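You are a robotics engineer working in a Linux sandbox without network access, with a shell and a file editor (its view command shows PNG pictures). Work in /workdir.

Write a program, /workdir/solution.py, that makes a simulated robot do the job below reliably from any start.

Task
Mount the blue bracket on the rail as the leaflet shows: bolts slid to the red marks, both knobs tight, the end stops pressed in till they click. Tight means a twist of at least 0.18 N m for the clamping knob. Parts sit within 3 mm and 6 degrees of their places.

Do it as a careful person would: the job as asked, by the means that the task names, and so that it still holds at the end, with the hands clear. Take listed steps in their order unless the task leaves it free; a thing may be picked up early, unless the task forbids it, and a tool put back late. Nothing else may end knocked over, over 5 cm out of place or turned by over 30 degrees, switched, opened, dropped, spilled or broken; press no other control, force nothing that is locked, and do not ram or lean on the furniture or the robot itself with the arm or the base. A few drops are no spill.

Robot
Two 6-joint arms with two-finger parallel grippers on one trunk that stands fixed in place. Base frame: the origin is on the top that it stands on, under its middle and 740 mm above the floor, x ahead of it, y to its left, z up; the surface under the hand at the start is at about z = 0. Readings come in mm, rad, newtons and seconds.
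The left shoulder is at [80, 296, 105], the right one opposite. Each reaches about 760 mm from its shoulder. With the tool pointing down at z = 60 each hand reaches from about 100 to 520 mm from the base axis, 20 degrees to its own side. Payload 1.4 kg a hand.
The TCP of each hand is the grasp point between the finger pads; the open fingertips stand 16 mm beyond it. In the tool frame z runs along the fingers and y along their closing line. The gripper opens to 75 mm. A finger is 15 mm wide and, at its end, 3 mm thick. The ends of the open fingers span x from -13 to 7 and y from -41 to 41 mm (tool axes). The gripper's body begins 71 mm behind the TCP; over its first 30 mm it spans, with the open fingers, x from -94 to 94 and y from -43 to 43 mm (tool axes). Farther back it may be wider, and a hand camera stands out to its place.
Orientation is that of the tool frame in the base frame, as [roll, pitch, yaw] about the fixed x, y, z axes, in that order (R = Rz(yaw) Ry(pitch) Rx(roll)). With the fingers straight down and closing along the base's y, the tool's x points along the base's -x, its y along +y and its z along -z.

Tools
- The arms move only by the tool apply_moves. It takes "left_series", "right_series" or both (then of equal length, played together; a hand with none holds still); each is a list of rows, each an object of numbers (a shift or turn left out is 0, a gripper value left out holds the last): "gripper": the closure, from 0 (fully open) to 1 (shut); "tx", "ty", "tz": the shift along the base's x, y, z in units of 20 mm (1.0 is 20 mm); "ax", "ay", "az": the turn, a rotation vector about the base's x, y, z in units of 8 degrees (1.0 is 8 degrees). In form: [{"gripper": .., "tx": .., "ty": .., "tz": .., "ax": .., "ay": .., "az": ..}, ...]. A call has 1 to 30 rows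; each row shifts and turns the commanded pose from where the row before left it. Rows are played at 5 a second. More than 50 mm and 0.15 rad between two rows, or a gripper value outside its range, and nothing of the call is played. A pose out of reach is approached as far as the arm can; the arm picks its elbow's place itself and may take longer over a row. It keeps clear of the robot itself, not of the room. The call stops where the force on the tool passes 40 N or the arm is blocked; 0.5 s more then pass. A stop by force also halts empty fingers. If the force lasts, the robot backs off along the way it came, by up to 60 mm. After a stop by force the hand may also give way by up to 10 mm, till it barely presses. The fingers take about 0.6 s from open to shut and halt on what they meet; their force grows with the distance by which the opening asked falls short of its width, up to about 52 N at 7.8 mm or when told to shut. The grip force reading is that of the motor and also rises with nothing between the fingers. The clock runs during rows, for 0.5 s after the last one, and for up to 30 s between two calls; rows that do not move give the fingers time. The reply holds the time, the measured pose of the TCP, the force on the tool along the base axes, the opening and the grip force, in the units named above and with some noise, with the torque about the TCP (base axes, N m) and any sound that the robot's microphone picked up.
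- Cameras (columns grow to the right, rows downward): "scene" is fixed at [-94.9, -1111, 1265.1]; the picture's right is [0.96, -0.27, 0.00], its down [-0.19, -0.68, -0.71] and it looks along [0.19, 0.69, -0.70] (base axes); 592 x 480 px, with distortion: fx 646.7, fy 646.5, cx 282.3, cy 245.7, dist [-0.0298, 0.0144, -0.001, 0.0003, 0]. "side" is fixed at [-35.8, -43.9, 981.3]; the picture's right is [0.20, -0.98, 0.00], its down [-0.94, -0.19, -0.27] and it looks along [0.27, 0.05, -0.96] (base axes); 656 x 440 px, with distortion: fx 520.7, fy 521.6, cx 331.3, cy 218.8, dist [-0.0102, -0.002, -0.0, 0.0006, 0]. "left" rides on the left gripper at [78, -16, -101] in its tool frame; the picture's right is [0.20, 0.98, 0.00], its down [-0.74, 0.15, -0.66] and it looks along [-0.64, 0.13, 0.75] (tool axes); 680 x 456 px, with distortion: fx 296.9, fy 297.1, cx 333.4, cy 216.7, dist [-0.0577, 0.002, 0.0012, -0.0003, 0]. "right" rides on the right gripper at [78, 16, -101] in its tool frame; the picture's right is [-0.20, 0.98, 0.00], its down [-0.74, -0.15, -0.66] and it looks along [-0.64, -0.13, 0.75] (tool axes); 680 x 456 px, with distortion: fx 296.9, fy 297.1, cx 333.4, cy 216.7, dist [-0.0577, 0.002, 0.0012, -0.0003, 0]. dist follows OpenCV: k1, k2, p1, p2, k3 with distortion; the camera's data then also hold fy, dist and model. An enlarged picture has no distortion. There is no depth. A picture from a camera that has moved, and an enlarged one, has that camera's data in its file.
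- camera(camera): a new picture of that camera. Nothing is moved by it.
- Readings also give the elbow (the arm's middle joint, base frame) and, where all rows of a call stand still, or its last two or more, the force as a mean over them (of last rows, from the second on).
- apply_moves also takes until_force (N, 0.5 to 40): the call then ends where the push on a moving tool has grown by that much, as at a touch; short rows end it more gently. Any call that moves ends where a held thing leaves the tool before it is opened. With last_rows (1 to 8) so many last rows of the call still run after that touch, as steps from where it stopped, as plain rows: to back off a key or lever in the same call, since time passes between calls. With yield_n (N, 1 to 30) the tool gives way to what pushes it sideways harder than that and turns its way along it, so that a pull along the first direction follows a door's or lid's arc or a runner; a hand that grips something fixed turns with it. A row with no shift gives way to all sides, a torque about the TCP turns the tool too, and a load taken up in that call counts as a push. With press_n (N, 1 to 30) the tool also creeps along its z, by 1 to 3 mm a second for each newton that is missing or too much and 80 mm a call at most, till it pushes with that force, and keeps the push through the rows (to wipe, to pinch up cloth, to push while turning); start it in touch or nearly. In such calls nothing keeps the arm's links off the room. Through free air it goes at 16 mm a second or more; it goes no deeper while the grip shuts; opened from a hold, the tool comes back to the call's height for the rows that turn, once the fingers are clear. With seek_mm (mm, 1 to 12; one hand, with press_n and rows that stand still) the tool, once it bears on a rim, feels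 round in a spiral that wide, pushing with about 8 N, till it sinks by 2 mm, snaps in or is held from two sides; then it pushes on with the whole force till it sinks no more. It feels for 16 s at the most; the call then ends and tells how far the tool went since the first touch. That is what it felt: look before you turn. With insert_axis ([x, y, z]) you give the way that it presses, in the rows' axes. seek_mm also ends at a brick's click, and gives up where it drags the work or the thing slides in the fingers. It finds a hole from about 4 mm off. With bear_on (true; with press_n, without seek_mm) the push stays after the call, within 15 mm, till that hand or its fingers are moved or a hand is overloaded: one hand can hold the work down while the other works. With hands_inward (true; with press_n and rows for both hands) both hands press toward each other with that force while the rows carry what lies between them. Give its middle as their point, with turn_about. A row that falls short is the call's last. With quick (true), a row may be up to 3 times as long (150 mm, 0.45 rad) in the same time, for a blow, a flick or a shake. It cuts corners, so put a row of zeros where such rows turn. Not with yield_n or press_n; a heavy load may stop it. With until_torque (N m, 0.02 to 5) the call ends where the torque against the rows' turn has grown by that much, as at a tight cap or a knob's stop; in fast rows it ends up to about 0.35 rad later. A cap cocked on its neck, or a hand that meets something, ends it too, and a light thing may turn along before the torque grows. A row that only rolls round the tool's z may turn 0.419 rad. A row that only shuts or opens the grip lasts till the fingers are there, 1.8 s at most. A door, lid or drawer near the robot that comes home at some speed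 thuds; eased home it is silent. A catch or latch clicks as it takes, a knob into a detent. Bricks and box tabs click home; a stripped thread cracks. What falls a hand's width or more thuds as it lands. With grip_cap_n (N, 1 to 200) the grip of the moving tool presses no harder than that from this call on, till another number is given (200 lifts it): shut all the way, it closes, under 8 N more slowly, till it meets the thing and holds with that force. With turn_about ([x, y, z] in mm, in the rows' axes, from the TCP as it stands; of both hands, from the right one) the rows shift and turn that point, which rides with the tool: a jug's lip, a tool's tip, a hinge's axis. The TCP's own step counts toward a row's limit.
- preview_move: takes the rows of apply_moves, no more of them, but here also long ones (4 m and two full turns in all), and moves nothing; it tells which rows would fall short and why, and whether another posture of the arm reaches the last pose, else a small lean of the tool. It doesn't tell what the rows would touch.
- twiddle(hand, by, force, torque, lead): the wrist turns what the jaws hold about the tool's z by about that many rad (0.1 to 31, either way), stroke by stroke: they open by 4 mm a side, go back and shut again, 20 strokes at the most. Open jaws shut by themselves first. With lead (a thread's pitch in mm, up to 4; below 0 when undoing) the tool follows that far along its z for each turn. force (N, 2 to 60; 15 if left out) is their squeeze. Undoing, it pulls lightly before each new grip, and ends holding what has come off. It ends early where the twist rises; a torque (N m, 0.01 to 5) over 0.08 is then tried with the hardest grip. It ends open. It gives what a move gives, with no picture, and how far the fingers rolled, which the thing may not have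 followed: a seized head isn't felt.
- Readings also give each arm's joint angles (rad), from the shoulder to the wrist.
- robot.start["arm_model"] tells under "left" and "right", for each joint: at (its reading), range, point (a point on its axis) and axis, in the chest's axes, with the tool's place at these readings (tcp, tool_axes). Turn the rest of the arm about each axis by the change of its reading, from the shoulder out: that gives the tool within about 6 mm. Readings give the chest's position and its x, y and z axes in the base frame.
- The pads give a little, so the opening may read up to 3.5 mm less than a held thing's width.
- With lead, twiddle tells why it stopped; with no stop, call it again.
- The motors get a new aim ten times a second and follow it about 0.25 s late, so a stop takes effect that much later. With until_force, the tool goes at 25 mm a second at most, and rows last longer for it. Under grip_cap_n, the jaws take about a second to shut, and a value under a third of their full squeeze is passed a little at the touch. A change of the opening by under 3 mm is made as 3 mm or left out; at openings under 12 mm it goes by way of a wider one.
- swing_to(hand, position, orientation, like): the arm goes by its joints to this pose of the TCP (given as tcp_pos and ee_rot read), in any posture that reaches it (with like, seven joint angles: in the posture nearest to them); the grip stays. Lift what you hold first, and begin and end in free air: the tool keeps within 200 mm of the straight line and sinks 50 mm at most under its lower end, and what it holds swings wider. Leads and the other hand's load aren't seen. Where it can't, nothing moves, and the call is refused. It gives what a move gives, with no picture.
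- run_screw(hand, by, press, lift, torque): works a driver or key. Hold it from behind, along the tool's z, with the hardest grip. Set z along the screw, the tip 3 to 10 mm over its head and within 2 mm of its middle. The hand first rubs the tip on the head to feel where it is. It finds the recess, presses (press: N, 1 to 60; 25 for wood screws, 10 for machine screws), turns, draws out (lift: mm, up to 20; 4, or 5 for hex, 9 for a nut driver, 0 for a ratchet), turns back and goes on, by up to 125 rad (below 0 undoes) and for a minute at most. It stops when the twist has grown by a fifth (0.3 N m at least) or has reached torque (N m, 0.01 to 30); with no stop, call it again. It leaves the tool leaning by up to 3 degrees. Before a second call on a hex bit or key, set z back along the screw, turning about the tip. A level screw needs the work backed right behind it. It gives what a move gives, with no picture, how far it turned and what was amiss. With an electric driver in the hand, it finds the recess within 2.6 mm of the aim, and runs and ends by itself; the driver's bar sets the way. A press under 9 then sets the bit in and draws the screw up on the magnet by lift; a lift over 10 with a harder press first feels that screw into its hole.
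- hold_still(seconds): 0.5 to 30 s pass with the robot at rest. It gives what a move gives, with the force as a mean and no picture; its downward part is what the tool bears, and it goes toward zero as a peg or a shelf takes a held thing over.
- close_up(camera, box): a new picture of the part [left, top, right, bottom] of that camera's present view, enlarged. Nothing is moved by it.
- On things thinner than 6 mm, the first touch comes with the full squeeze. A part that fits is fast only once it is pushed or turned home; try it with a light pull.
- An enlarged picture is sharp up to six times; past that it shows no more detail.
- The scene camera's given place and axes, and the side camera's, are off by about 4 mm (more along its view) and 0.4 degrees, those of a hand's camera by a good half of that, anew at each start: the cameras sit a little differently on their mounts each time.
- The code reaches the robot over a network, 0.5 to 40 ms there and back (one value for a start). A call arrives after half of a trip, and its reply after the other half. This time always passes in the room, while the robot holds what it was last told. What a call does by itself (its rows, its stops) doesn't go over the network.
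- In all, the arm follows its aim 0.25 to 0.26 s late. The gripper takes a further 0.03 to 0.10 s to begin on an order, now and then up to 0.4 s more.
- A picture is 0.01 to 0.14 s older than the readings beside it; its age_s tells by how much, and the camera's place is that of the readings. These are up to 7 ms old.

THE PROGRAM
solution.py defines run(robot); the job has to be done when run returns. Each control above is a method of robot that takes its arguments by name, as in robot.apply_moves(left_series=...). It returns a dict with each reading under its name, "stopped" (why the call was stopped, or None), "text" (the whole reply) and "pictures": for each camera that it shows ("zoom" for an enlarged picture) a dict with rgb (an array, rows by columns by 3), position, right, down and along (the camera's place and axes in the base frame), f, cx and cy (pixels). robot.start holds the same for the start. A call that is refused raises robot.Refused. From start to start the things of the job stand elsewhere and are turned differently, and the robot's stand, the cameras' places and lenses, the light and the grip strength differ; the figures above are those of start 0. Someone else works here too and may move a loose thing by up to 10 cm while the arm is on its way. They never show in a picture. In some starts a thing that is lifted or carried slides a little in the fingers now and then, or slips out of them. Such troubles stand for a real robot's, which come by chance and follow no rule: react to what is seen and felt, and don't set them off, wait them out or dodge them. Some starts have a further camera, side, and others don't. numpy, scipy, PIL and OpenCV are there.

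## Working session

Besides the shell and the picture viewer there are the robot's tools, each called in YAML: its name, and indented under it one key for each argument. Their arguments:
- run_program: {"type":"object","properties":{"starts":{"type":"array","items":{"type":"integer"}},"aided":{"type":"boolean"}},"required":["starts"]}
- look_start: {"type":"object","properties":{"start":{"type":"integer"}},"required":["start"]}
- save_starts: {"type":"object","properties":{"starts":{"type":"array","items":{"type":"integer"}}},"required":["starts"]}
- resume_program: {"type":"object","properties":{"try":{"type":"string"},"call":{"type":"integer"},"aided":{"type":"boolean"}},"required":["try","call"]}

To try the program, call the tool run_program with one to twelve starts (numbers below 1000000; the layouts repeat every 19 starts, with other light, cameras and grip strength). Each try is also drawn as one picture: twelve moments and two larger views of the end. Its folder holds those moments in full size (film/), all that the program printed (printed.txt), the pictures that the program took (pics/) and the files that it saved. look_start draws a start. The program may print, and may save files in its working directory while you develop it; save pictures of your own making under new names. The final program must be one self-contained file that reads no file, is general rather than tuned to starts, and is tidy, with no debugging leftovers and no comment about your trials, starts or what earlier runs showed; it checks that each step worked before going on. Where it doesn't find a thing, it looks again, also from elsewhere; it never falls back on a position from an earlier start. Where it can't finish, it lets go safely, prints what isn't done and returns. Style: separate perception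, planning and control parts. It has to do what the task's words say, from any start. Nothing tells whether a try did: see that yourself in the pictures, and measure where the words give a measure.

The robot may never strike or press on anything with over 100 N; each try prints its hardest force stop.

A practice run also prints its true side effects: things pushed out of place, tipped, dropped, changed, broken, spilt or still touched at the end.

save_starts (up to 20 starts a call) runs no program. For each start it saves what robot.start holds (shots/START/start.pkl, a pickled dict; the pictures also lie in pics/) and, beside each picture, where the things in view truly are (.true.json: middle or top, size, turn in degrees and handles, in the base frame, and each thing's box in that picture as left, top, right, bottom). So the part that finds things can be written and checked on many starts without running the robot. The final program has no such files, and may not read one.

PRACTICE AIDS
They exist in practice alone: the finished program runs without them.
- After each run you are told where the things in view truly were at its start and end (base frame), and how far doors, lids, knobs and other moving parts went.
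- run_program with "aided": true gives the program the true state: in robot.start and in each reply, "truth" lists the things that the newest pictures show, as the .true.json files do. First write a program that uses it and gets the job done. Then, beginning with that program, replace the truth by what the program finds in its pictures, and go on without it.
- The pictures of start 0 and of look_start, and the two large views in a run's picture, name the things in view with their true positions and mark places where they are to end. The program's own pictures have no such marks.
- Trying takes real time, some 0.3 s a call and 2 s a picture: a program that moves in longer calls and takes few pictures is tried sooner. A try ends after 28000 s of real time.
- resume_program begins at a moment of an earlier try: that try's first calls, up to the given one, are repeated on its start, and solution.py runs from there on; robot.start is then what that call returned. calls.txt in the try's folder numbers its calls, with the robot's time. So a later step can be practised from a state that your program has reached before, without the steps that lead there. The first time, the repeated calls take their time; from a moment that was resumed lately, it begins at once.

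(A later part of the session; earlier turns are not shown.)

```bash
cd /workdir; cat runs/013_start0/dev.log | tail -40; ls runs/013_start0; cat solution.py; cat dev/harness.py; cat tools/build.py
```

```text
[1 0s/1]     fit FINGERS pic 1 sup 0.32 col 0.00 strain 7.3 score 0.29 [403.2 217.1 143.7] tilt 179.4 0.1s
[8 14s/12]     fit FINGERS pic 8 sup 0.33 col 0.00 strain 2.2 score 0.32 [ 417.7 -296.   135.6] tilt 178.9 0.1s
[14 27s/22] Traceback (most recent call last):
  File "solution.py", line 7, in run
    s.get_ready()
    ~~~~~~~~~~~^^
  File "/workdir/build/core.py", line 1275, in get_ready
    self.calibrate_arms()
    ~~~~~~~~~~~~~~~~~~~^^
  File "/workdir/build/core.py", line 1300, in calibrate_arms
    view, seen = self.search_rail(arm)
                 ~~~~~~~~~~~~~~~~^^^^^
  File "/workdir/build/core.py", line 1288, in search_rail
    raise Trouble("the rail wasn't found")
core.Trouble: the rail wasn't found

calls.txt
dev.log
film
film.png
pics
printed.txt
solution.py
spy.pkl
import sys; sys.path.insert(0,'/workdir/dev')
from harness import *
def run(robot):
    spy=Spy(robot); install(spy)
    try:
        s=core.Surveyor(spy); m0=[a.mount for a in s.arms]
        s.get_ready()
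        for a,m in zip(s.arms,m0): spy.log(a.side,'slack',a.slack*1000,'offsets',a.offsets*1000,'mount',core.difference(a.mount,m)*[1,1,1,1e3,1e3,1e3],'wood',a.wood)
        for t in s.scene.loose+s.scene.boards+[s.scene.leaflet]:
            if t: spy.log(t.kind.name,t.centre)
        save(s,'state.pkl')
    except Exception: spy.log(traceback.format_exc())
    finish(spy)
"""dev only: logs calls, fits and state"""
import os; os.environ['OMP_NUM_THREADS']=os.environ['OPENBLAS_NUM_THREADS']='1'
import sys,pickle,time,traceback,shutil; sys.path[:0]=['/workdir/build']
import core
from core import np,cv2
cv2.setNumThreads(1); np.set_printoptions(precision=1,suppress=True,linewidth=200)
class Spy:
    def __init__(s,robot,n0=0):
        s.r=robot; s.start=robot.start; s.Refused=robot.Refused; s.n=n0; s.clock=0; s.calls=[]; s.f=open('dev.log','w',buffering=1); s.t0=time.time(); s.fits=[]; s.truth=robot.start.get('truth')
    def log(s,*a): print('[%d %.0fs/%.0f]'%(s.n,s.clock,time.time()-s.t0),*a,file=s.f)
    def __getattr__(s,name):
        fn=getattr(s.r,name)
        def call(**k):
            r=fn(**k); s.n+=1; s.clock=r.get('clock',s.clock); s.truth=r.get('truth',s.truth)
            s.calls.append((s.n,name,k,{a:b for a,b in r.items() if a not in('pictures','truth')}))
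            extra=[l for l in r['text'].split('\n') if not l.startswith(('left_','right_','clock','chest','left joints','right joints','left mean','right mean')) and 'times; it has' not in l and l.strip()]
            if name not in('camera','close_up') and(r['stopped'] or extra): s.log('  !',name,r['stopped'],' | '.join(extra)[:400])
            return r
        return call
    def __getstate__(s): return {}
    def __setstate__(s,d): pass
NAMES={id(v.shape):k for k,v in vars(core).items() if isinstance(v,core.Kind)}
NAMES.update({id(b.shape):'BOARD%d'%i for i,b in enumerate(core.BOARDS)})
def install(spy):
    core.log=spy.log
    look=core.Arm.look
    def look2(self,*a,**k):
        v=look(self,*a,**k); v.n=spy.n; spy.fits.append(('view',spy.n,self.side,v.pose,self.wood,self.opening,self.tool,self.reading)); return v
    core.Arm.look=look2
    depth=[0]
    def wrap(name):
        fn=getattr(core,name)
        def w(*a,**k):
            depth[0]+=1; t=time.process_time()
            try: r=fn(*a,**k)
            finally: depth[0]-=1
            if depth[0]==0:
                shape=a[0] if name=='fit' else a[0].shape; views=a[1] if name=='locate' else [a[2]] if name=='settled' else a[2]; others=a[2] if name=='locate' else a[3]
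                nm=NAMES.get(id(shape),'FINGERS')
                spy.fits.append(('fit',[v.n for v in views],name,nm,r.pose,r.support,r.colouring,r.strain,[(NAMES.get(id(s)),T) for s,T in others]))
                spy.log('   ',name,nm,'pic',views[0].n,'sup %.2f col %.2f strain %.1f score %.2f'%(r.support,r.colouring,r.strain,r.score),core.transform(r.pose,shape.centre),'tilt %.1f'%(core.angle_between(r.pose[:3,2],core.Z)/core.DEG),'%.1fs'%(time.process_time()-t))
            return r
        setattr(core,name,w)
    for n in('fit','sight','locate','settled'): wrap(n)
class P(pickle.Pickler):
    def persistent_id(s,o):
        if isinstance(o,Spy): return 'robot'
        for k,v in vars(core).items():
            if v is o and isinstance(o,core.Kind): return k
        for i,b in enumerate(core.BOARDS):
            if b is o: return 'BOARDS[%d]'%i
def save(obj,f): P(open(f,'wb')).dump(obj)
def restore(f,robot=None):
    class U(pickle.Unpickler):
        def persistent_load(s,k): return robot if k=='robot' else eval(k,vars(core))
    return U(open(f,'rb')).load()
def finish(spy): pickle.dump((spy.calls,spy.fits),open('spy.pkl','wb'))
import glob,os,sys
os.makedirs('/workdir/build',exist_ok=True)
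s=''.join(open(f).read() for f in sorted(glob.glob('/workdir/src/*.py')))
open('/workdir/build/core.py','w').write(s)
if 'final' in sys.argv: open('/workdir/solution.py','w').write(s)
print(s.count('\n'),'lines')
```

```bash
cd /workdir; cat src/a_geometry.py src/b_shapes.py
```

```text
"""Mount the blue bracket on the slotted rail as the leaflet shows.

Lengths are in mm, angles in rad, poses are 4x4 matrices in the base frame.
The file has five parts: geometry, perception, planning, control and the job.
"""
import itertools
from dataclasses import dataclass
from functools import lru_cache

import cv2
import numpy as np
from scipy.optimize import least_squares
from scipy.spatial import ConvexHull
from scipy.spatial.transform import Rotation
from scipy.special import expit

# =============================================================================
# GEOMETRY: poses, solids and the shapes of the things
# =============================================================================

X, Y, Z = np.eye(3)
DEG = np.pi / 180
SIDES = (-1, 1)


def length(v):
    return np.linalg.norm(v, axis=-1)


def unit(v):
    return v / np.maximum(length(v), 1e-12)[..., None]


def rotation(vector):
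    """The matrix of a rotation vector, or of each in an array of them."""
    vector = np.asarray(vector, float)
    angle = length(vector)[..., None, None]
    K = np.cross(np.eye(3), unit(vector)[..., None, :])
    return np.eye(3) + np.sin(angle) * K + (1 - np.cos(angle)) * K @ K


def pose(R=np.eye(3), p=np.zeros(3)):
    T = np.zeros(np.broadcast_shapes(np.shape(R)[:-2], np.shape(p)[:-1]) + (4, 4))
    T[..., :3, :3], T[..., :3, 3], T[..., 3, 3] = R, p, 1
    return T


def shift(x=0.0, y=0.0, z=0.0):
    return pose(p=(x, y, z))


def turn(axis, angle, about=np.zeros(3)):
    R = rotation(np.asarray(angle)[..., None] * axis)
    return pose(R, about - R @ about)


def inverse(T):
    R = np.swapaxes(T[..., :3, :3], -1, -2)
    return pose(R, -(R @ T[..., :3, 3:])[..., 0])


def transform(T, points):
    points = np.asarray(points, float)
    origin = T[..., :3, 3] if points.ndim == 1 else T[..., None, :3, 3]
    return points @ np.swapaxes(T[..., :3, :3], -1, -2) + origin


def moved(T, vector):
    return pose(T[..., :3, :3], T[..., :3, 3] + vector)


def nudged(T, twist):
    """T shifted by twist[:3] and turned about its own origin by twist[3:], in outer axes."""
    return pose(rotation(twist[..., 3:]) @ T[:3, :3], T[:3, 3] + twist[..., :3])


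def difference(A, B):
    """The twist that nudges B onto A."""
    return np.r_[A[:3, 3] - B[:3, 3], Rotation.from_matrix(A[:3, :3] @ B[:3, :3].T).as_rotvec()]


def heading(v):
    return np.arctan2(v[..., 1], v[..., 0])


def wrapped(angle, period=2 * np.pi):
    return (angle + period / 2) % period - period / 2


def angle_between(a, b):
    return np.arccos(np.clip((unit(a) * unit(b)).sum(-1), -1, 1))


def angle_about(axis, a, b):
    """The turn about a unit axis that takes direction a nearest to direction b."""
    return np.arctan2(np.cross(a, b) @ axis, (a * b).sum(-1) - (a @ axis) * (b @ axis))


def aligning(a, b):
    """The smallest rotation that takes direction a to direction b."""
    return rotation(unit(np.cross(a, b)) * angle_between(a, b))


def grid(*values):
    return np.array(list(itertools.product(*values)), float)


def rounded_box(x, y, z, radius):
    """A box whose edges are bevelled, as a stand-in for rounded ones."""
    inner = [np.array(sorted(side)) + (radius, -radius) for side in (x, y, z)]
    return np.vstack([grid(*[side if i == k else inner[i] for i, side in enumerate((x, y, z))])
                      for k in range(3)])


def rings(profile, angles):
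    """Points at these angles about z, for each (radius, z) of the profile."""
    return np.array([(r * np.cos(a), r * np.sin(a), z) for r, z in profile for a in angles])


def lathe(profile, sides=24):
    grow = 2 / (1 + np.cos(np.pi / sides))
    return rings([(grow * r, z) for r, z in profile], np.arange(sides) * 2 * np.pi / sides)


def prism(outline, heights):
    return np.array([(x, y, z) for z in heights for x, y in outline], float)


class Solid:
    """A convex solid of one colour: its planes and its edges."""

    def __init__(self, corners, colour=None):
        self.corners, self.colour = np.asarray(corners, float), colour
        hull = ConvexHull(self.corners)
        normals = hull.equations[:, :3]
        face = np.argmax(normals @ normals.T > 1 - 1e-7, axis=1)
        self.planes = hull.equations[np.unique(face)]
        edges = [(*np.delete(hull.simplices[i], k), i, j)
                 for i in range(len(face)) for k, j in enumerate(hull.neighbors[i])
                 if i < j and face[i] != face[j]]
        a, b, i, j = np.array(edges).T
        self.edges = self.corners[np.c_[a, b]]
        self.edge_normals = normals[np.c_[i, j]]

    def span(self, origin, rays):
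        """Where unit rays from one point enter and leave the solid, and its normals there."""
        slope = rays @ self.planes[:, :3].T
        slope[slope == 0] = 1e-12
        t = -(self.planes[:, :3] @ origin + self.planes[:, 3]) / slope
        t_in, t_out = np.where(slope < 0, t, -np.inf), np.where(slope > 0, t, np.inf)
        return t_in.max(1), t_out.min(1), self.planes[t_in.argmax(1), :3], self.planes[t_out.argmin(1), :3]


class Shape:
    """A rigid thing: a union of convex solids less some convex holes."""

    def __init__(self, solids, holes=()):
        self.solids, self.holes = list(solids), list(holes)
        both = self.solids + self.holes
        self.edges = np.vstack([s.edges for s in both])
        self.edge_normals = np.vstack([s.edge_normals for s in both])
        self.edge_of_hole = np.concatenate([np.full(len(s.edges), s in self.holes) for s in both])
        self.corners = np.vstack([s.corners for s in self.solids])
        self.low, self.high = self.corners.min(0), self.corners.max(0)
        self.centre = (self.low + self.high) / 2
        self.radius = length(self.corners - self.centre).max()

    def cast(self, origin, rays):
        """For unit rays from one point: distance, surface normal and colour of the first hit."""
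        n = len(rays)
        depth, normal, colour = np.full(n, np.inf), np.zeros((n, 3)), np.zeros(n, int)
        to_centre = self.centre - origin
        near = np.flatnonzero(to_centre @ to_centre - (rays @ to_centre) ** 2 < self.radius ** 2)
        if not len(near):
            return depth, normal, colour
        holes = [hole.span(origin, rays[near]) for hole in self.holes]
        for solid in self.solids:
            t_in, t_out, facing, _ = solid.span(origin, rays[near])
            for hole_in, hole_out, _, hole_normal in holes:
                inside = (hole_in <= t_in) & (t_in < hole_out)
                t_in = np.where(inside, hole_out, t_in)
                facing = np.where(inside[:, None], -hole_normal, facing)
            hit = (t_in < t_out) & (t_in > 0) & (t_in < depth[near])
            where = near[hit]
            depth[where], normal[where], colour[where] = t_in[hit], facing[hit], solid.colour
        return depth, normal, colour

    def distance(self, points):
        """A lower bound of the points' distances from the shape; negative inside."""
        return np.min([(points @ s.planes[:, :3].T + s.planes[:, 3]).max(1) for s in self.solids], 0)


UNKNOWN, DARK, METAL, BLUE, RED, GOLD, BROWN, WOOD = range(8)

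# The rail's frame: origin under the middle of its base, x along the slot, the stripe towards -y.
SLOT_END, SLOT_FLOOR, SLOT_ROOF, RAIL_TOP = 90.0, 41.4, 49.75, 54.0
MARK, STOP_PLACE, LANDING = 38.0, 78.0, 104.0
BOARD_TOP, STAND_TOP = 12.0, 21.0
BOLT_HEAD, BOLT_LENGTH, PLATE, WASHER_HEIGHT, KNOB_HEIGHT, TAB = 7.0, 32.0, 4.5, 4.0, 24.0, 7.0
FULL_OPENING = 75.0


def make_rail():
    solids = [Solid(rounded_box((-124.8, 124.8), (-42.2, 42.2), (0, 14.3), 1.6), DARK),
              Solid(grid((-110, 110), (-39, -28.8), (13, 14.35)), GOLD)]
    solids += [Solid(grid((s * SLOT_END, s * 115.7), (-22.3, 22.3), (13, SLOT_FLOOR)), DARK) for s in SIDES]
    solids += [Solid(grid((-SLOT_END, SLOT_END), (-22.4, 22.4), (13, SLOT_FLOOR)), METAL)]
    for s in SIDES:
        lip = [(e * x, s * y) for e in SIDES for x, y in ((SLOT_END, 22.4), (SLOT_END, 7.5), (86, 5.5))]
        solids += [Solid(grid((-SLOT_END, SLOT_END), (s * 14.3, s * 22.4), (SLOT_FLOOR - 1, 50)), METAL),
                   Solid(prism(lip, (SLOT_ROOF, RAIL_TOP)), METAL)]
    solids += [Solid(grid((s * MARK - 2, s * MARK + 2), (-22.45, -7.5), (53, RAIL_TOP + 0.05)), RED) for s in SIDES]
    return Shape(solids)


def make_bolt():
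    return Shape([Solid(grid((-6.45, 6.45), (-11.9, 11.9), (0, BOLT_HEAD - 0.3)), METAL),
                  Solid(lathe([(5, BOLT_HEAD - 1), (5, BOLT_LENGTH - 2), (3.6, BOLT_LENGTH)]), METAL)])


def make_bracket():
    wall = [(s * x, y, z) for s in SIDES for x, z in ((58, 0), (58, 8), (18, 46)) for y in (26.5, 31.6)]
    corner = rings([(3.7, 0)], np.linspace(0, np.pi / 2, 4))[:, :2] + (5.3, 2.2)
    hole = np.vstack([corner * signs for signs in grid(SIDES, SIDES)])
    return Shape([Solid(grid((-58, 58), (-20, 31.6), (0, PLATE)), BLUE), Solid(wall, BLUE)],
                 [Solid(prism(hole + (s * MARK, 0), (-0.01, PLATE + 0.01))) for s in SIDES])


def make_washer():
    return Shape([Solid(lathe([(12, 0), (12, WASHER_HEIGHT)], 32), GOLD)],
                 [Solid(lathe([(5.2, -0.01), (5.2, WASHER_HEIGHT + 0.01)]))])


def make_knob():
    """A hub under a star of twelve lobes, which is made of two hexagons."""
    lobes = grid(np.arange(6) * 60 * DEG, (-0.03, 0.03)).sum(1)
    profile = [(9.6, 8.5), (16, 11.7), (16, KNOB_HEIGHT - 0.3)]
    return Shape([Solid(lathe([(9.6, 0), (9.6, 9.5)]), DARK)]
                 + [Solid(rings(profile, lobes + phase * DEG), DARK) for phase in (15, 45)],
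                 [Solid(lathe([(5.35, -0.01), (5.35, KNOB_HEIGHT)]))])


def make_stop():
    """The origin is under the block, where it bears on the rail; the tab hangs below."""
    tab = np.vstack([grid((-6, 6), (-5.1, 5.1), (1, -4.8)), grid((-6, 6), (-3.9, 3.9), (-TAB,))])
    return Shape([Solid(tab, RED), Solid(rounded_box((-7, 7), (-16, 16), (0, 15), 0.95), RED)])


def make_board(half_length, half_width):
    return Shape([Solid(grid((-half_length, half_length), (-half_width, half_width), (0, BOARD_TOP)), BROWN)])


def make_leaflet():
    """The leaning sheet with its stand; x runs along its lower edge, y away from its face."""
    return Shape([Solid([(x, y, z) for x in (-210, 210) for y, z in ((0, 0), (153, 265), (193, 0))], METAL)])


def make_leaflet_foot():
    """How the leaflet's lower edge looks: paper with bare wood before and beside it."""
    return Shape([Solid(grid((-240, 240), (-30, 40), (-1, 0)), WOOD),
                  Solid([(x, y, z) for x in (-210, 210) for y, z in ((0, 0), (25, 43), (27, 0))], METAL)])


def make_post():
    pole = np.vstack([lathe([(22, 0)], 12) + end for end in ((0, 0, 60), (-150, 0, 520))])
    return Shape([Solid(lathe([(46, 0), (46, 36)], 12), METAL), Solid(lathe([(32, 0), (32, 78)], 12), DARK),
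                  Solid(pole, DARK)])


# A finger in the tool frame, cut by cut: z, its span in x, its inner and outer face in y.
FINGER_CUTS = np.array([
    (16, -2.8, 1.2, 0, 1.6), (14.5, -7.8, 5.2, 0, 2.6), (-2.3, -21.5, 4.4, 0, 5.8),
    (-20, -36, 6.4, 1.1, 9), (-35, -48, 7.5, 1.9, 15), (-48, -62.5, 7.1, 2.6, 20.4),
    (-57, -92, 6, 3, 25), (-70, -92, 6, 2.5, 22)])
FINGERTIP = 16.0


@lru_cache(maxsize=32)
def make_fingers(opening, first=0, last=len(FINGER_CUTS) - 1):
    solids = []
    for s in SIDES:
        cuts = [grid((x0, x1), s * (opening / 2 + np.array([y0, y1])), (z,))
                for z, x0, x1, y0, y1 in FINGER_CUTS[first:last + 1]]
        solids += [Solid(np.vstack(pair), DARK) for pair in zip(cuts, cuts[1:])]
    return Shape(solids)


PALM = Shape([Solid(grid((-94, 12), (-48, 48), (-62, -95)), DARK)])


@dataclass(eq=False)
class Kind:
    name: str
    shape: Shape
    colour: int
    folds: int = 1             # how many turns about z leave it the same
    rests: tuple = ((X, 0),)   # the ways it lies on a flat top, as an axis and degrees of tilt
    heights: tuple = (0.0,)    # of what it may lie on
    count: int = 1

    def alike(self):
        """The turns that leave it the same."""
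        return turn(Z, np.arange(self.folds) * 2 * np.pi / self.folds)

    def resting(self, rest, yaw, place):
        """Its pose when it lies in that way with its middle over a point of a top."""
        T = turn(Z, yaw) @ turn(rest[0], rest[1] * DEG)
        centre, lowest = transform(T, self.shape.centre), transform(T, self.shape.corners)[:, 2].min()
        return moved(T, np.asarray(place) - (centre[0], centre[1], lowest))


LEVELS = (0.0, BOARD_TOP)
RAIL = Kind("rail", make_rail(), DARK)
BOLT = Kind("bolt", make_bolt(), METAL, 2, ((X, 0), (Y, 93.7), (X, 106.7)), LEVELS, 2)
BRACKET = Kind("bracket", make_bracket(), BLUE, 1, ((X, 0), (X, -90), (X, 134.7)), LEVELS)
WASHER = Kind("washer", make_washer(), GOLD, 24, ((X, 0),), LEVELS + (STAND_TOP,), 2)
KNOB = Kind("knob", make_knob(), DARK, 12, ((X, 0), (X, 90), (X, 64), (X, 180)), LEVELS, 2)
STOP = Kind("end stop", make_stop(), RED, 2, ((X, 0), (Y, 90), (X, 90), (X, 31), (X, 180)), (0.0, 13.0), 2)
PARTS = (BOLT, BRACKET, WASHER, KNOB, STOP)
BOARDS = (Kind("bolt board", make_board(100, 60), BROWN, 2), Kind("bracket board", make_board(105, 65), BROWN, 2))
LEAFLET = Kind("leaflet", make_leaflet(), METAL)
LEAFLET_FOOT = Kind("leaflet's foot", make_leaflet_foot(), METAL)
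POST = Kind("post", make_post(), DARK)
STANDS = {WASHER: Kind("washer stand", Shape([Solid(lathe([(8, -9), (8, 0), (3, 3)], 8), BROWN)]), BROWN),
          STOP: Kind("stop holder", Shape([Solid(grid((-8, 8), (-13, 13), (-8, 0)), BROWN)]), BROWN)}


@dataclass(eq=False)
class Thing:
    kind: Kind
    pose: np.ndarray

    @property
    def body(self):
        return self.kind.shape, self.pose

    @property
    def centre(self):
        return transform(self.pose, self.kind.shape.centre)
```

```bash
cd /workdir; cat src/c_perception.py
```

```text
# =============================================================================
# PERCEPTION: colours, coarse search and exact fits of known shapes in pictures
# =============================================================================

CREASE = np.cos(50 * DEG)


def chroma(image):
    """Warmth runs from blue over grey to wood; hue from gold over wood and brown to red."""
    red, green, blue = np.moveaxis(np.log(image + np.float32(8)), -1, 0)
    return red - blue, red - 2 * green + blue


def wood_chroma(picture):
    """The table's warmth and hue, from a picture whose upper half shows mostly the table."""
    warmth, hue = chroma(picture["rgb"][:len(picture["rgb"]) // 2])
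    wooden = warmth > 0.7 * np.percentile(warmth, 75)
    return float(np.median(warmth[wooden])), float(np.median(hue[wooden]))


def colour_evidence(image, wood):
    """For each colour, how likely each pixel is to show it."""
    warmth, hue = chroma(image)
    hue, level = hue - wood[1], image.max(2)
    maps = np.full((WOOD + 1, *level.shape), 0.5, np.float32)
    maps[RED] = expit((hue - 0.45) / 0.05) * expit((warmth - 0.2) / 0.05)
    maps[GOLD] = expit((-hue - 0.25) / 0.04) * expit((warmth - 0.2) / 0.05)
    maps[BLUE] = expit((-warmth - 0.25) / 0.05)
    grey = expit((0.55 * wood[0] - warmth) / 0.04) * (1 - maps[BLUE])
    maps[DARK] = grey * (0.4 + 0.6 * expit((110 - level) / 12))
    maps[METAL] = grey * expit((level - 75) / 10)
    wooden = np.clip(1 - grey - maps[RED] - maps[GOLD] - maps[BLUE], 0, 1)
    maps[BROWN] = wooden * expit((hue - 0.09) / 0.025)
    maps[WOOD] = wooden
    return maps


def stated_pose(picture):
    axes = np.array([picture["right"], picture["down"], picture["along"]], float).T
    return pose(Rotation.from_matrix(axes).as_matrix(), picture["position"])


def sample(image, pixels, outside=None):
    pixels = pixels.astype(np.float32)
    border = cv2.BORDER_REPLICATE if outside is None else cv2.BORDER_CONSTANT
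    return cv2.remap(image, pixels[..., 0], pixels[..., 1], cv2.INTER_LINEAR, borderMode=border,
                     borderValue=outside or 0)


class Lens:
    """A camera's place and its projection."""

    def __init__(self, picture, camera_pose):
        self.pose, self.focal = camera_pose, float(picture["f"])
        self.middle = np.array([picture["cx"], picture["cy"]], float)
        self.size = np.array(picture["rgb"].shape[1::-1])

    @property
    def eye(self):
        return self.pose[:3, 3]

    def project(self, points):
        local = transform(inverse(self.pose), points)
        return local[..., :2] / np.maximum(local[..., 2:], 1) * self.focal + self.middle

    def rays(self, pixels):
        return unit(np.c_[(pixels - self.middle) / self.focal, np.ones(len(pixels))]) @ self.pose[:3, :3].T

    def on_level(self, pixels, height):
        rays = self.rays(pixels)
        return self.eye + rays * ((height - self.eye[2]) / np.minimum(rays[:, 2:], -1e-3))

    def shows(self, points, margin=4):
        pixels = self.project(points)
        ahead = (points - self.eye) @ self.pose[:3, 2] > 10
        return ahead & (pixels > margin).all(-1) & (pixels < self.size - margin).all(-1)


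class View(Lens):
    """A picture without distortion, with its colours and the bodies of the hand that took it."""

    def __init__(self, picture, camera_pose, wood, hand):
        super().__init__(picture, camera_pose)
        rgb, self.hand = np.ascontiguousarray(picture["rgb"]), hand
        if picture.get("dist") is not None:
            old, new = (np.array([[self.focal, 0, self.middle[0]], [0, fy, self.middle[1]], [0, 0, 1]])
                        for fy in (picture.get("fy", self.focal), self.focal))
            rgb = cv2.undistort(rgb, old, np.array(picture["dist"], float), None, new)
        self.image = cv2.GaussianBlur(rgb.astype(np.float32), (0, 0), 0.7)
        self.colours = colour_evidence(self.image, wood)

    def silhouette(self, bodies):
        """The colour that these bodies give each pixel; later solids cover earlier ones."""
        canvas = np.zeros(self.size[::-1], np.uint8)
        for shape, T in bodies:
            for solid in shape.solids:
                corners = transform(T, solid.corners)
                if ((corners - self.eye) @ self.pose[:3, 2]).max() > 1:
                    paint(canvas, self.project(corners), solid.colour)
        return canvas

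    def hidden(self, others, margin=2):
        covered = self.silhouette([*others, *self.hand]) > 0
        return cv2.dilate(covered.astype(np.uint8), np.ones((2 * margin + 1,) * 2)) > 0


def paint(canvas, pixels, value):
    hull = cv2.convexHull(np.int32(np.clip(pixels, -30000, 30000) * 16))
    cv2.fillConvexPoly(canvas, hull, int(value), shift=4)


def cast(bodies, eye, rays):
    """The first hit of each ray: distance, normal, colour and the number of the body."""
    n = len(rays)
    depth, normal, colour, owner = np.full(n, np.inf), np.zeros((n, 3)), np.zeros(n, int), np.full(n, -1)
    for k, (shape, T) in enumerate(bodies):
        d, facing, c = shape.cast(transform(inverse(T), eye), rays @ T[:3, :3])
        first = d < depth
        depth[first], normal[first], colour[first], owner[first] = d[first], facing[first] @ T[:3, :3].T, c[first], k
    return depth, normal, colour, owner


class Outline:
    """Points on the visible edges of a shape, and the picture's edges within reach of each."""

    def __init__(self, shape, T, view, others, reach, spacing=4):
        self.view = view
        points, across = self.spread(shape, T, spacing)
        placed = transform(T, points)
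        pixels, distance = view.project(placed), length(placed - view.eye)
        beside = view.rays(np.r_[pixels - 0.4 * across, pixels + 0.4 * across])
        depth, normal, colour, owner = (a.reshape(2, len(points), *a.shape[1:])
                                        for a in cast([(shape, T), *others, *view.hand], view.eye, beside))
        slack, own = 0.3 + 2.4 * distance / view.focal, owner == 0
        on_shape = (own & (abs(depth - distance) < slack)).any(0) | (own[0] != own[1])
        depth = np.minimum(depth, 1e6)
        marked = ((colour[0] != colour[1]) | ((normal[0] * normal[1]).sum(1) < CREASE)
                  | (abs(depth[0] - depth[1]) > 2 * slack + 1))
        use = on_shape & marked & (depth.min(0) > distance - slack)
        self.points, self.pixels, self.across = points[use], pixels[use], across[use]
        self.offsets, self.weights = np.zeros((2, 0, 1))
        if use.any():
            self.match(np.where(own | (colour[0] == colour[1]), colour, UNKNOWN)[:, use], reach)

    def spread(self, shape, T, spacing):
        """Evenly spaced points on contours and creases, and the direction across each in the picture."""
        eye = transform(inverse(T), self.view.eye)
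        facing = np.einsum("ekj,ej->ek", shape.edge_normals, eye - shape.edges[:, 0]) > 0
        crease = (shape.edge_normals[:, 0] * shape.edge_normals[:, 1]).sum(1) < CREASE
        contour = (facing[:, 0] != facing[:, 1]) & ~shape.edge_of_hole
        edges = shape.edges[contour | crease & (facing.any(1) | shape.edge_of_hole)]
        ends = self.view.project(transform(T, edges))
        run = ends[:, 1] - ends[:, 0]
        total = np.r_[0, np.cumsum(np.minimum(length(run), 1200))]
        at = np.arange(spacing / 2, total[-1], spacing)
        k = np.searchsorted(total, at) - 1
        share = (at - total[k]) / (total[k + 1] - total[k])
        points = edges[k, 0] + share[:, None] * (edges[k, 1] - edges[k, 0])
        shown = self.view.shows(transform(T, points))
        return points[shown], (unit(run[k])[:, ::-1] * (-1, 1))[shown]

    def match(self, colours, reach):
        """Weigh the edges across each point by their contrast and by the colours on their sides."""
        steps = np.arange(-reach - 2, reach + 3)
        line = self.pixels[:, None] + steps[:, None] * self.across[:, None]
        along = 1.5 * self.across[:, None, ::-1] * (1, -1)
        profile = sum(sample(self.view.image, line + k * along) for k in (-1, 0, 1)) / 3
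        slope = length(profile[:, 2:] - profile[:, :-2]) / 2
        before, here, after = slope[:, :-2], slope[:, 1:-1], slope[:, 2:]
        peak = (here >= before) & (here > after)
        self.offsets = steps[2:-2] + peak * 0.5 * (before - after) / np.minimum(before - 2 * here + after, -1e-6)
        contrast = (here / (length(profile[:, 2:-2]) + 60)) ** 2
        column, row = np.moveaxis(np.clip(np.rint(line), 0, self.view.size - 1).astype(int), -1, 0)
        evidence = self.view.colours[colours[..., None], row, column]
        rise = evidence[..., 4:] - evidence[..., :-4]
        fitting = np.where((colours[0] == colours[1])[:, None], 0.7, np.clip(0.45 + rise[1] - rise[0], 0.1, 1))
        self.weights = peak * fitting * contrast / (contrast + 0.05 ** 2)

    def pull(self, T, pivot, blur):
        """Per point: how far the nearby edges lie, how well they show, and its motion per twist."""
        placed, view = transform(T, self.points), self.view
        gaps = self.offsets - ((view.project(placed) - self.pixels) * self.across).sum(1)[:, None]
        near = self.weights * np.exp(-0.5 * (gaps / blur) ** 2)
        total = near.sum(1)
        local = transform(inverse(view.pose), placed)
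        gain = np.c_[self.across, -(self.across * local[:, :2]).sum(1) / local[:, 2]] * view.focal / local[:, 2:]
        gain = gain @ view.pose[:3, :3].T
        return ((near * gaps).sum(1) / np.maximum(total, 1e-9), total / (total + 0.15) * np.sqrt(near.max(1)),
                np.c_[gain, np.cross(placed - pivot, gain)])


@dataclass
class Sighting:
    pose: np.ndarray
    support: float        # the share of its outline that lies on edges of the picture
    strain: float         # how far it is from where it was expected, in squared spreads
    colouring: float = 0  # how much better its colour fits inside it than around it

    @property
    def score(self):
        return self.support + 0.4 * self.colouring - 0.005 * min(self.strain, 16)


def fit(shape, T, views, others, spread, frame=None, reaches=(12, 6, 3)):
    """Move a shape from T until its edges lie on the pictures' edges.

    The six spreads say how far it may be off, along and about the axes of the frame.
    """
    start = frame = pose(p=transform(T, shape.centre)) if frame is None else frame
    in_frame, axes = inverse(frame) @ T, np.kron(np.eye(2), frame[:3, :3])
    stiffness = axes @ np.diag(np.asarray(spread, float) ** -2) @ axes.T
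    for reach in reaches:
        outlines = [Outline(shape, frame @ in_frame, view, others, reach) for view in views]
        if sum(len(outline.points) for outline in outlines) < 12:
            return Sighting(T, 0.0, 0.0)
        for blur in np.array([0.5, 0.5, 0.4, 0.4, 0.3, 0.3]) * reach:
            gap, weight, motion = map(np.concatenate,
                                      zip(*[o.pull(frame @ in_frame, frame[:3, 3], blur) for o in outlines]))
            weighted = motion.T * weight / (6 * blur ** 2)
            frame = nudged(frame, np.linalg.solve(weighted @ motion + stiffness,
                                                  weighted @ gap + stiffness @ difference(start, frame)))
    off = difference(start, frame)
    return Sighting(frame @ in_frame, float(weight.mean()), float(off @ stiffness @ off))


def colouring(kind, T, view, hidden):
    """The evidence for a thing's colours inside its silhouette, less that just around it."""
    painted = view.silhouette([(kind.shape, T)])
    band = max(3, int(3 * view.focal / length(T[:3, 3] - view.eye)))
    around = cv2.dilate(painted, np.ones((2 * band + 1,) * 2)) > 0
    inside, around = (painted > 0) & ~hidden, around & (painted == 0) & ~hidden
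    if inside.sum() < 20:
        return 0.0
    own = view.colours[(painted[inside], *np.nonzero(inside))].mean()
    return float(own - (view.colours[kind.colour][around].mean() if around.any() else 0))


def coarse_poses(kind, views, hidden, seed, radius, rests):
    """Match silhouettes of all rests and yaws on a level plane; the best come first.

    The seed is a point of the top that the thing lies on, within the radius of its middle.
    """
    shape, eye = kind.shape, views[0].eye
    step, level = shape.radius / 30, seed[2] + (shape.centre[2] - shape.low[2])
    half, reach = 45, int(radius / step) + 1
    ticks = np.arange(-half - reach, half + reach + 1) * step
    plane = np.dstack([*np.meshgrid(ticks + seed[0], ticks + seed[1]), np.full((len(ticks),) * 2, level)])
    pixels = [view.project(plane) for view in views]
    seen = sum(sample((~h).astype(np.float32), p, 0) for h, p in zip(hidden, pixels))
    maps = {colour: sum(sample((view.colours[colour] - 0.4) * ~h, p, 0) for view, h, p in zip(views, hidden, pixels))
            / np.maximum(seen, 1) for colour in {solid.colour for solid in shape.solids}}
    found = []
    for rest in rests:
        span = 2 * np.pi / (kind.folds if rest[1] % 180 == 0 else 1)
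        for yaw in np.arange(0, span - 1e-6, min(10 * DEG, 7 / shape.radius)):
            T, template = kind.resting(rest, yaw, seed), np.zeros((2 * half + 1,) * 2, np.uint8)
            for solid in shape.solids:
                rays = transform(T, solid.corners) - eye
                shadow = eye + rays * (level - eye[2]) / np.minimum(rays[:, 2:], -1)
                paint(template, (shadow - seed)[:, :2] / step + half, solid.colour)
            match = sum(cv2.matchTemplate(evidence, np.float32(template == colour), cv2.TM_CCORR)
                        for colour, evidence in maps.items())
            _, best, _, at = cv2.minMaxLoc(match)
            if best > 0:
                found.append((best, moved(T, np.r_[(np.array(at) - reach) * step, 0])))
    return [T for _, T in sorted(found, key=lambda pair: -pair[0])]


def pose_gap(kind, A, B):
    """How far the corners of a thing are apart between two poses, its symmetry aside."""
    corners = kind.shape.corners
    return length(transform(A @ kind.alike(), corners) - transform(B, corners)).max(1).min()


def locate(kind, views, others, seed, radius, spread, tries=6, reach=2.5):
    """The best sighting of a thing that lies in any of its ways within a radius of the seed."""
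    hidden = [view.hidden(others) for view in views]
    tried, best = [], Sighting(np.eye(4), 0.0, 0.0)
    for T in coarse_poses(kind, views, hidden, seed, radius, kind.rests):
        if len(tried) < tries and all(pose_gap(kind, T, B) > kind.shape.radius / 8 for B in tried):
            tried.append(T)
            found = sight(kind, T, views, others, spread, reach=reach, hidden=hidden[0])
            best = max(best, found, key=lambda s: s.score)
    return best


def settled(kind, found, view, others):
    """The sighting with the part put square on the nearest top, unless it is seen to lean."""
    T, centre = found.pose, transform(found.pose, kind.shape.centre)
    ups = np.vstack([kind.alike()[:, :3, :3] @ turn(axis, tilt * DEG)[2, :3] for axis, tilt in kind.rests])
    up = ups[(ups @ T[2, :3]).argmax()]
    T = pose(aligning(T[:3, :3] @ up, Z) @ T[:3, :3])
    T = moved(T, centre - transform(T, kind.shape.centre))
    rise = min(np.array(kind.heights) - transform(T, kind.shape.corners)[:, 2].min(), key=abs)
    if abs(rise) > 7 or angle_between(up, found.pose[2, :3]) > 15 * DEG:
        return found
    ray = centre - view.eye
    square = sight(kind, moved(T, ray * rise / ray[2]), [view], others, (3, 3, 1.2, 0.008, 0.008, 0.1), reach=1)
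    return square if square.support > found.support - 0.05 and square.strain < 25 else found


def sight(kind, T, views, others, spread, frame=None, reach=2.5, hidden=None):
    """Fit a thing whose edges lie within a reach (in mm) of those at T, and judge the fit."""
    view = views[0]
    pixels = max(5, reach * view.focal / length(transform(T, kind.shape.centre) - view.eye))
    reaches = np.rint(np.geomspace(pixels, 3, 2 + int(np.log2(pixels / 3)))).astype(int)
    found = fit(kind.shape, T, views, others, spread, frame, reaches)
    found.colouring = colouring(kind, found.pose, view, view.hidden(others) if hidden is None else hidden)
    return found


def patches(kind, view, hidden, level, least=0.1):
    """The places on a level plane of patches that have a thing's colour and about its size."""
    mask = ((view.colours[kind.colour] > 0.5) & ~hidden).astype(np.uint8)
    mask = cv2.morphologyEx(mask, cv2.MORPH_CLOSE, np.ones((3, 3)))
    _, _, stats, middles = cv2.connectedComponentsWithStats(mask)
    if len(stats) < 2:
        return np.zeros((0, 3))
    places = view.on_level(middles[1:], level)
    depth = (places - view.eye) @ view.pose[:3, 2]
    full = np.prod(np.sort(kind.shape.high - kind.shape.low)[1:])
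    share = stats[1:, cv2.CC_STAT_AREA] * (depth / view.focal) ** 2 / full
    order = np.argsort(abs(np.log(share / 0.7)))
    return places[order][((share > least) & (share < 3))[order]]
```

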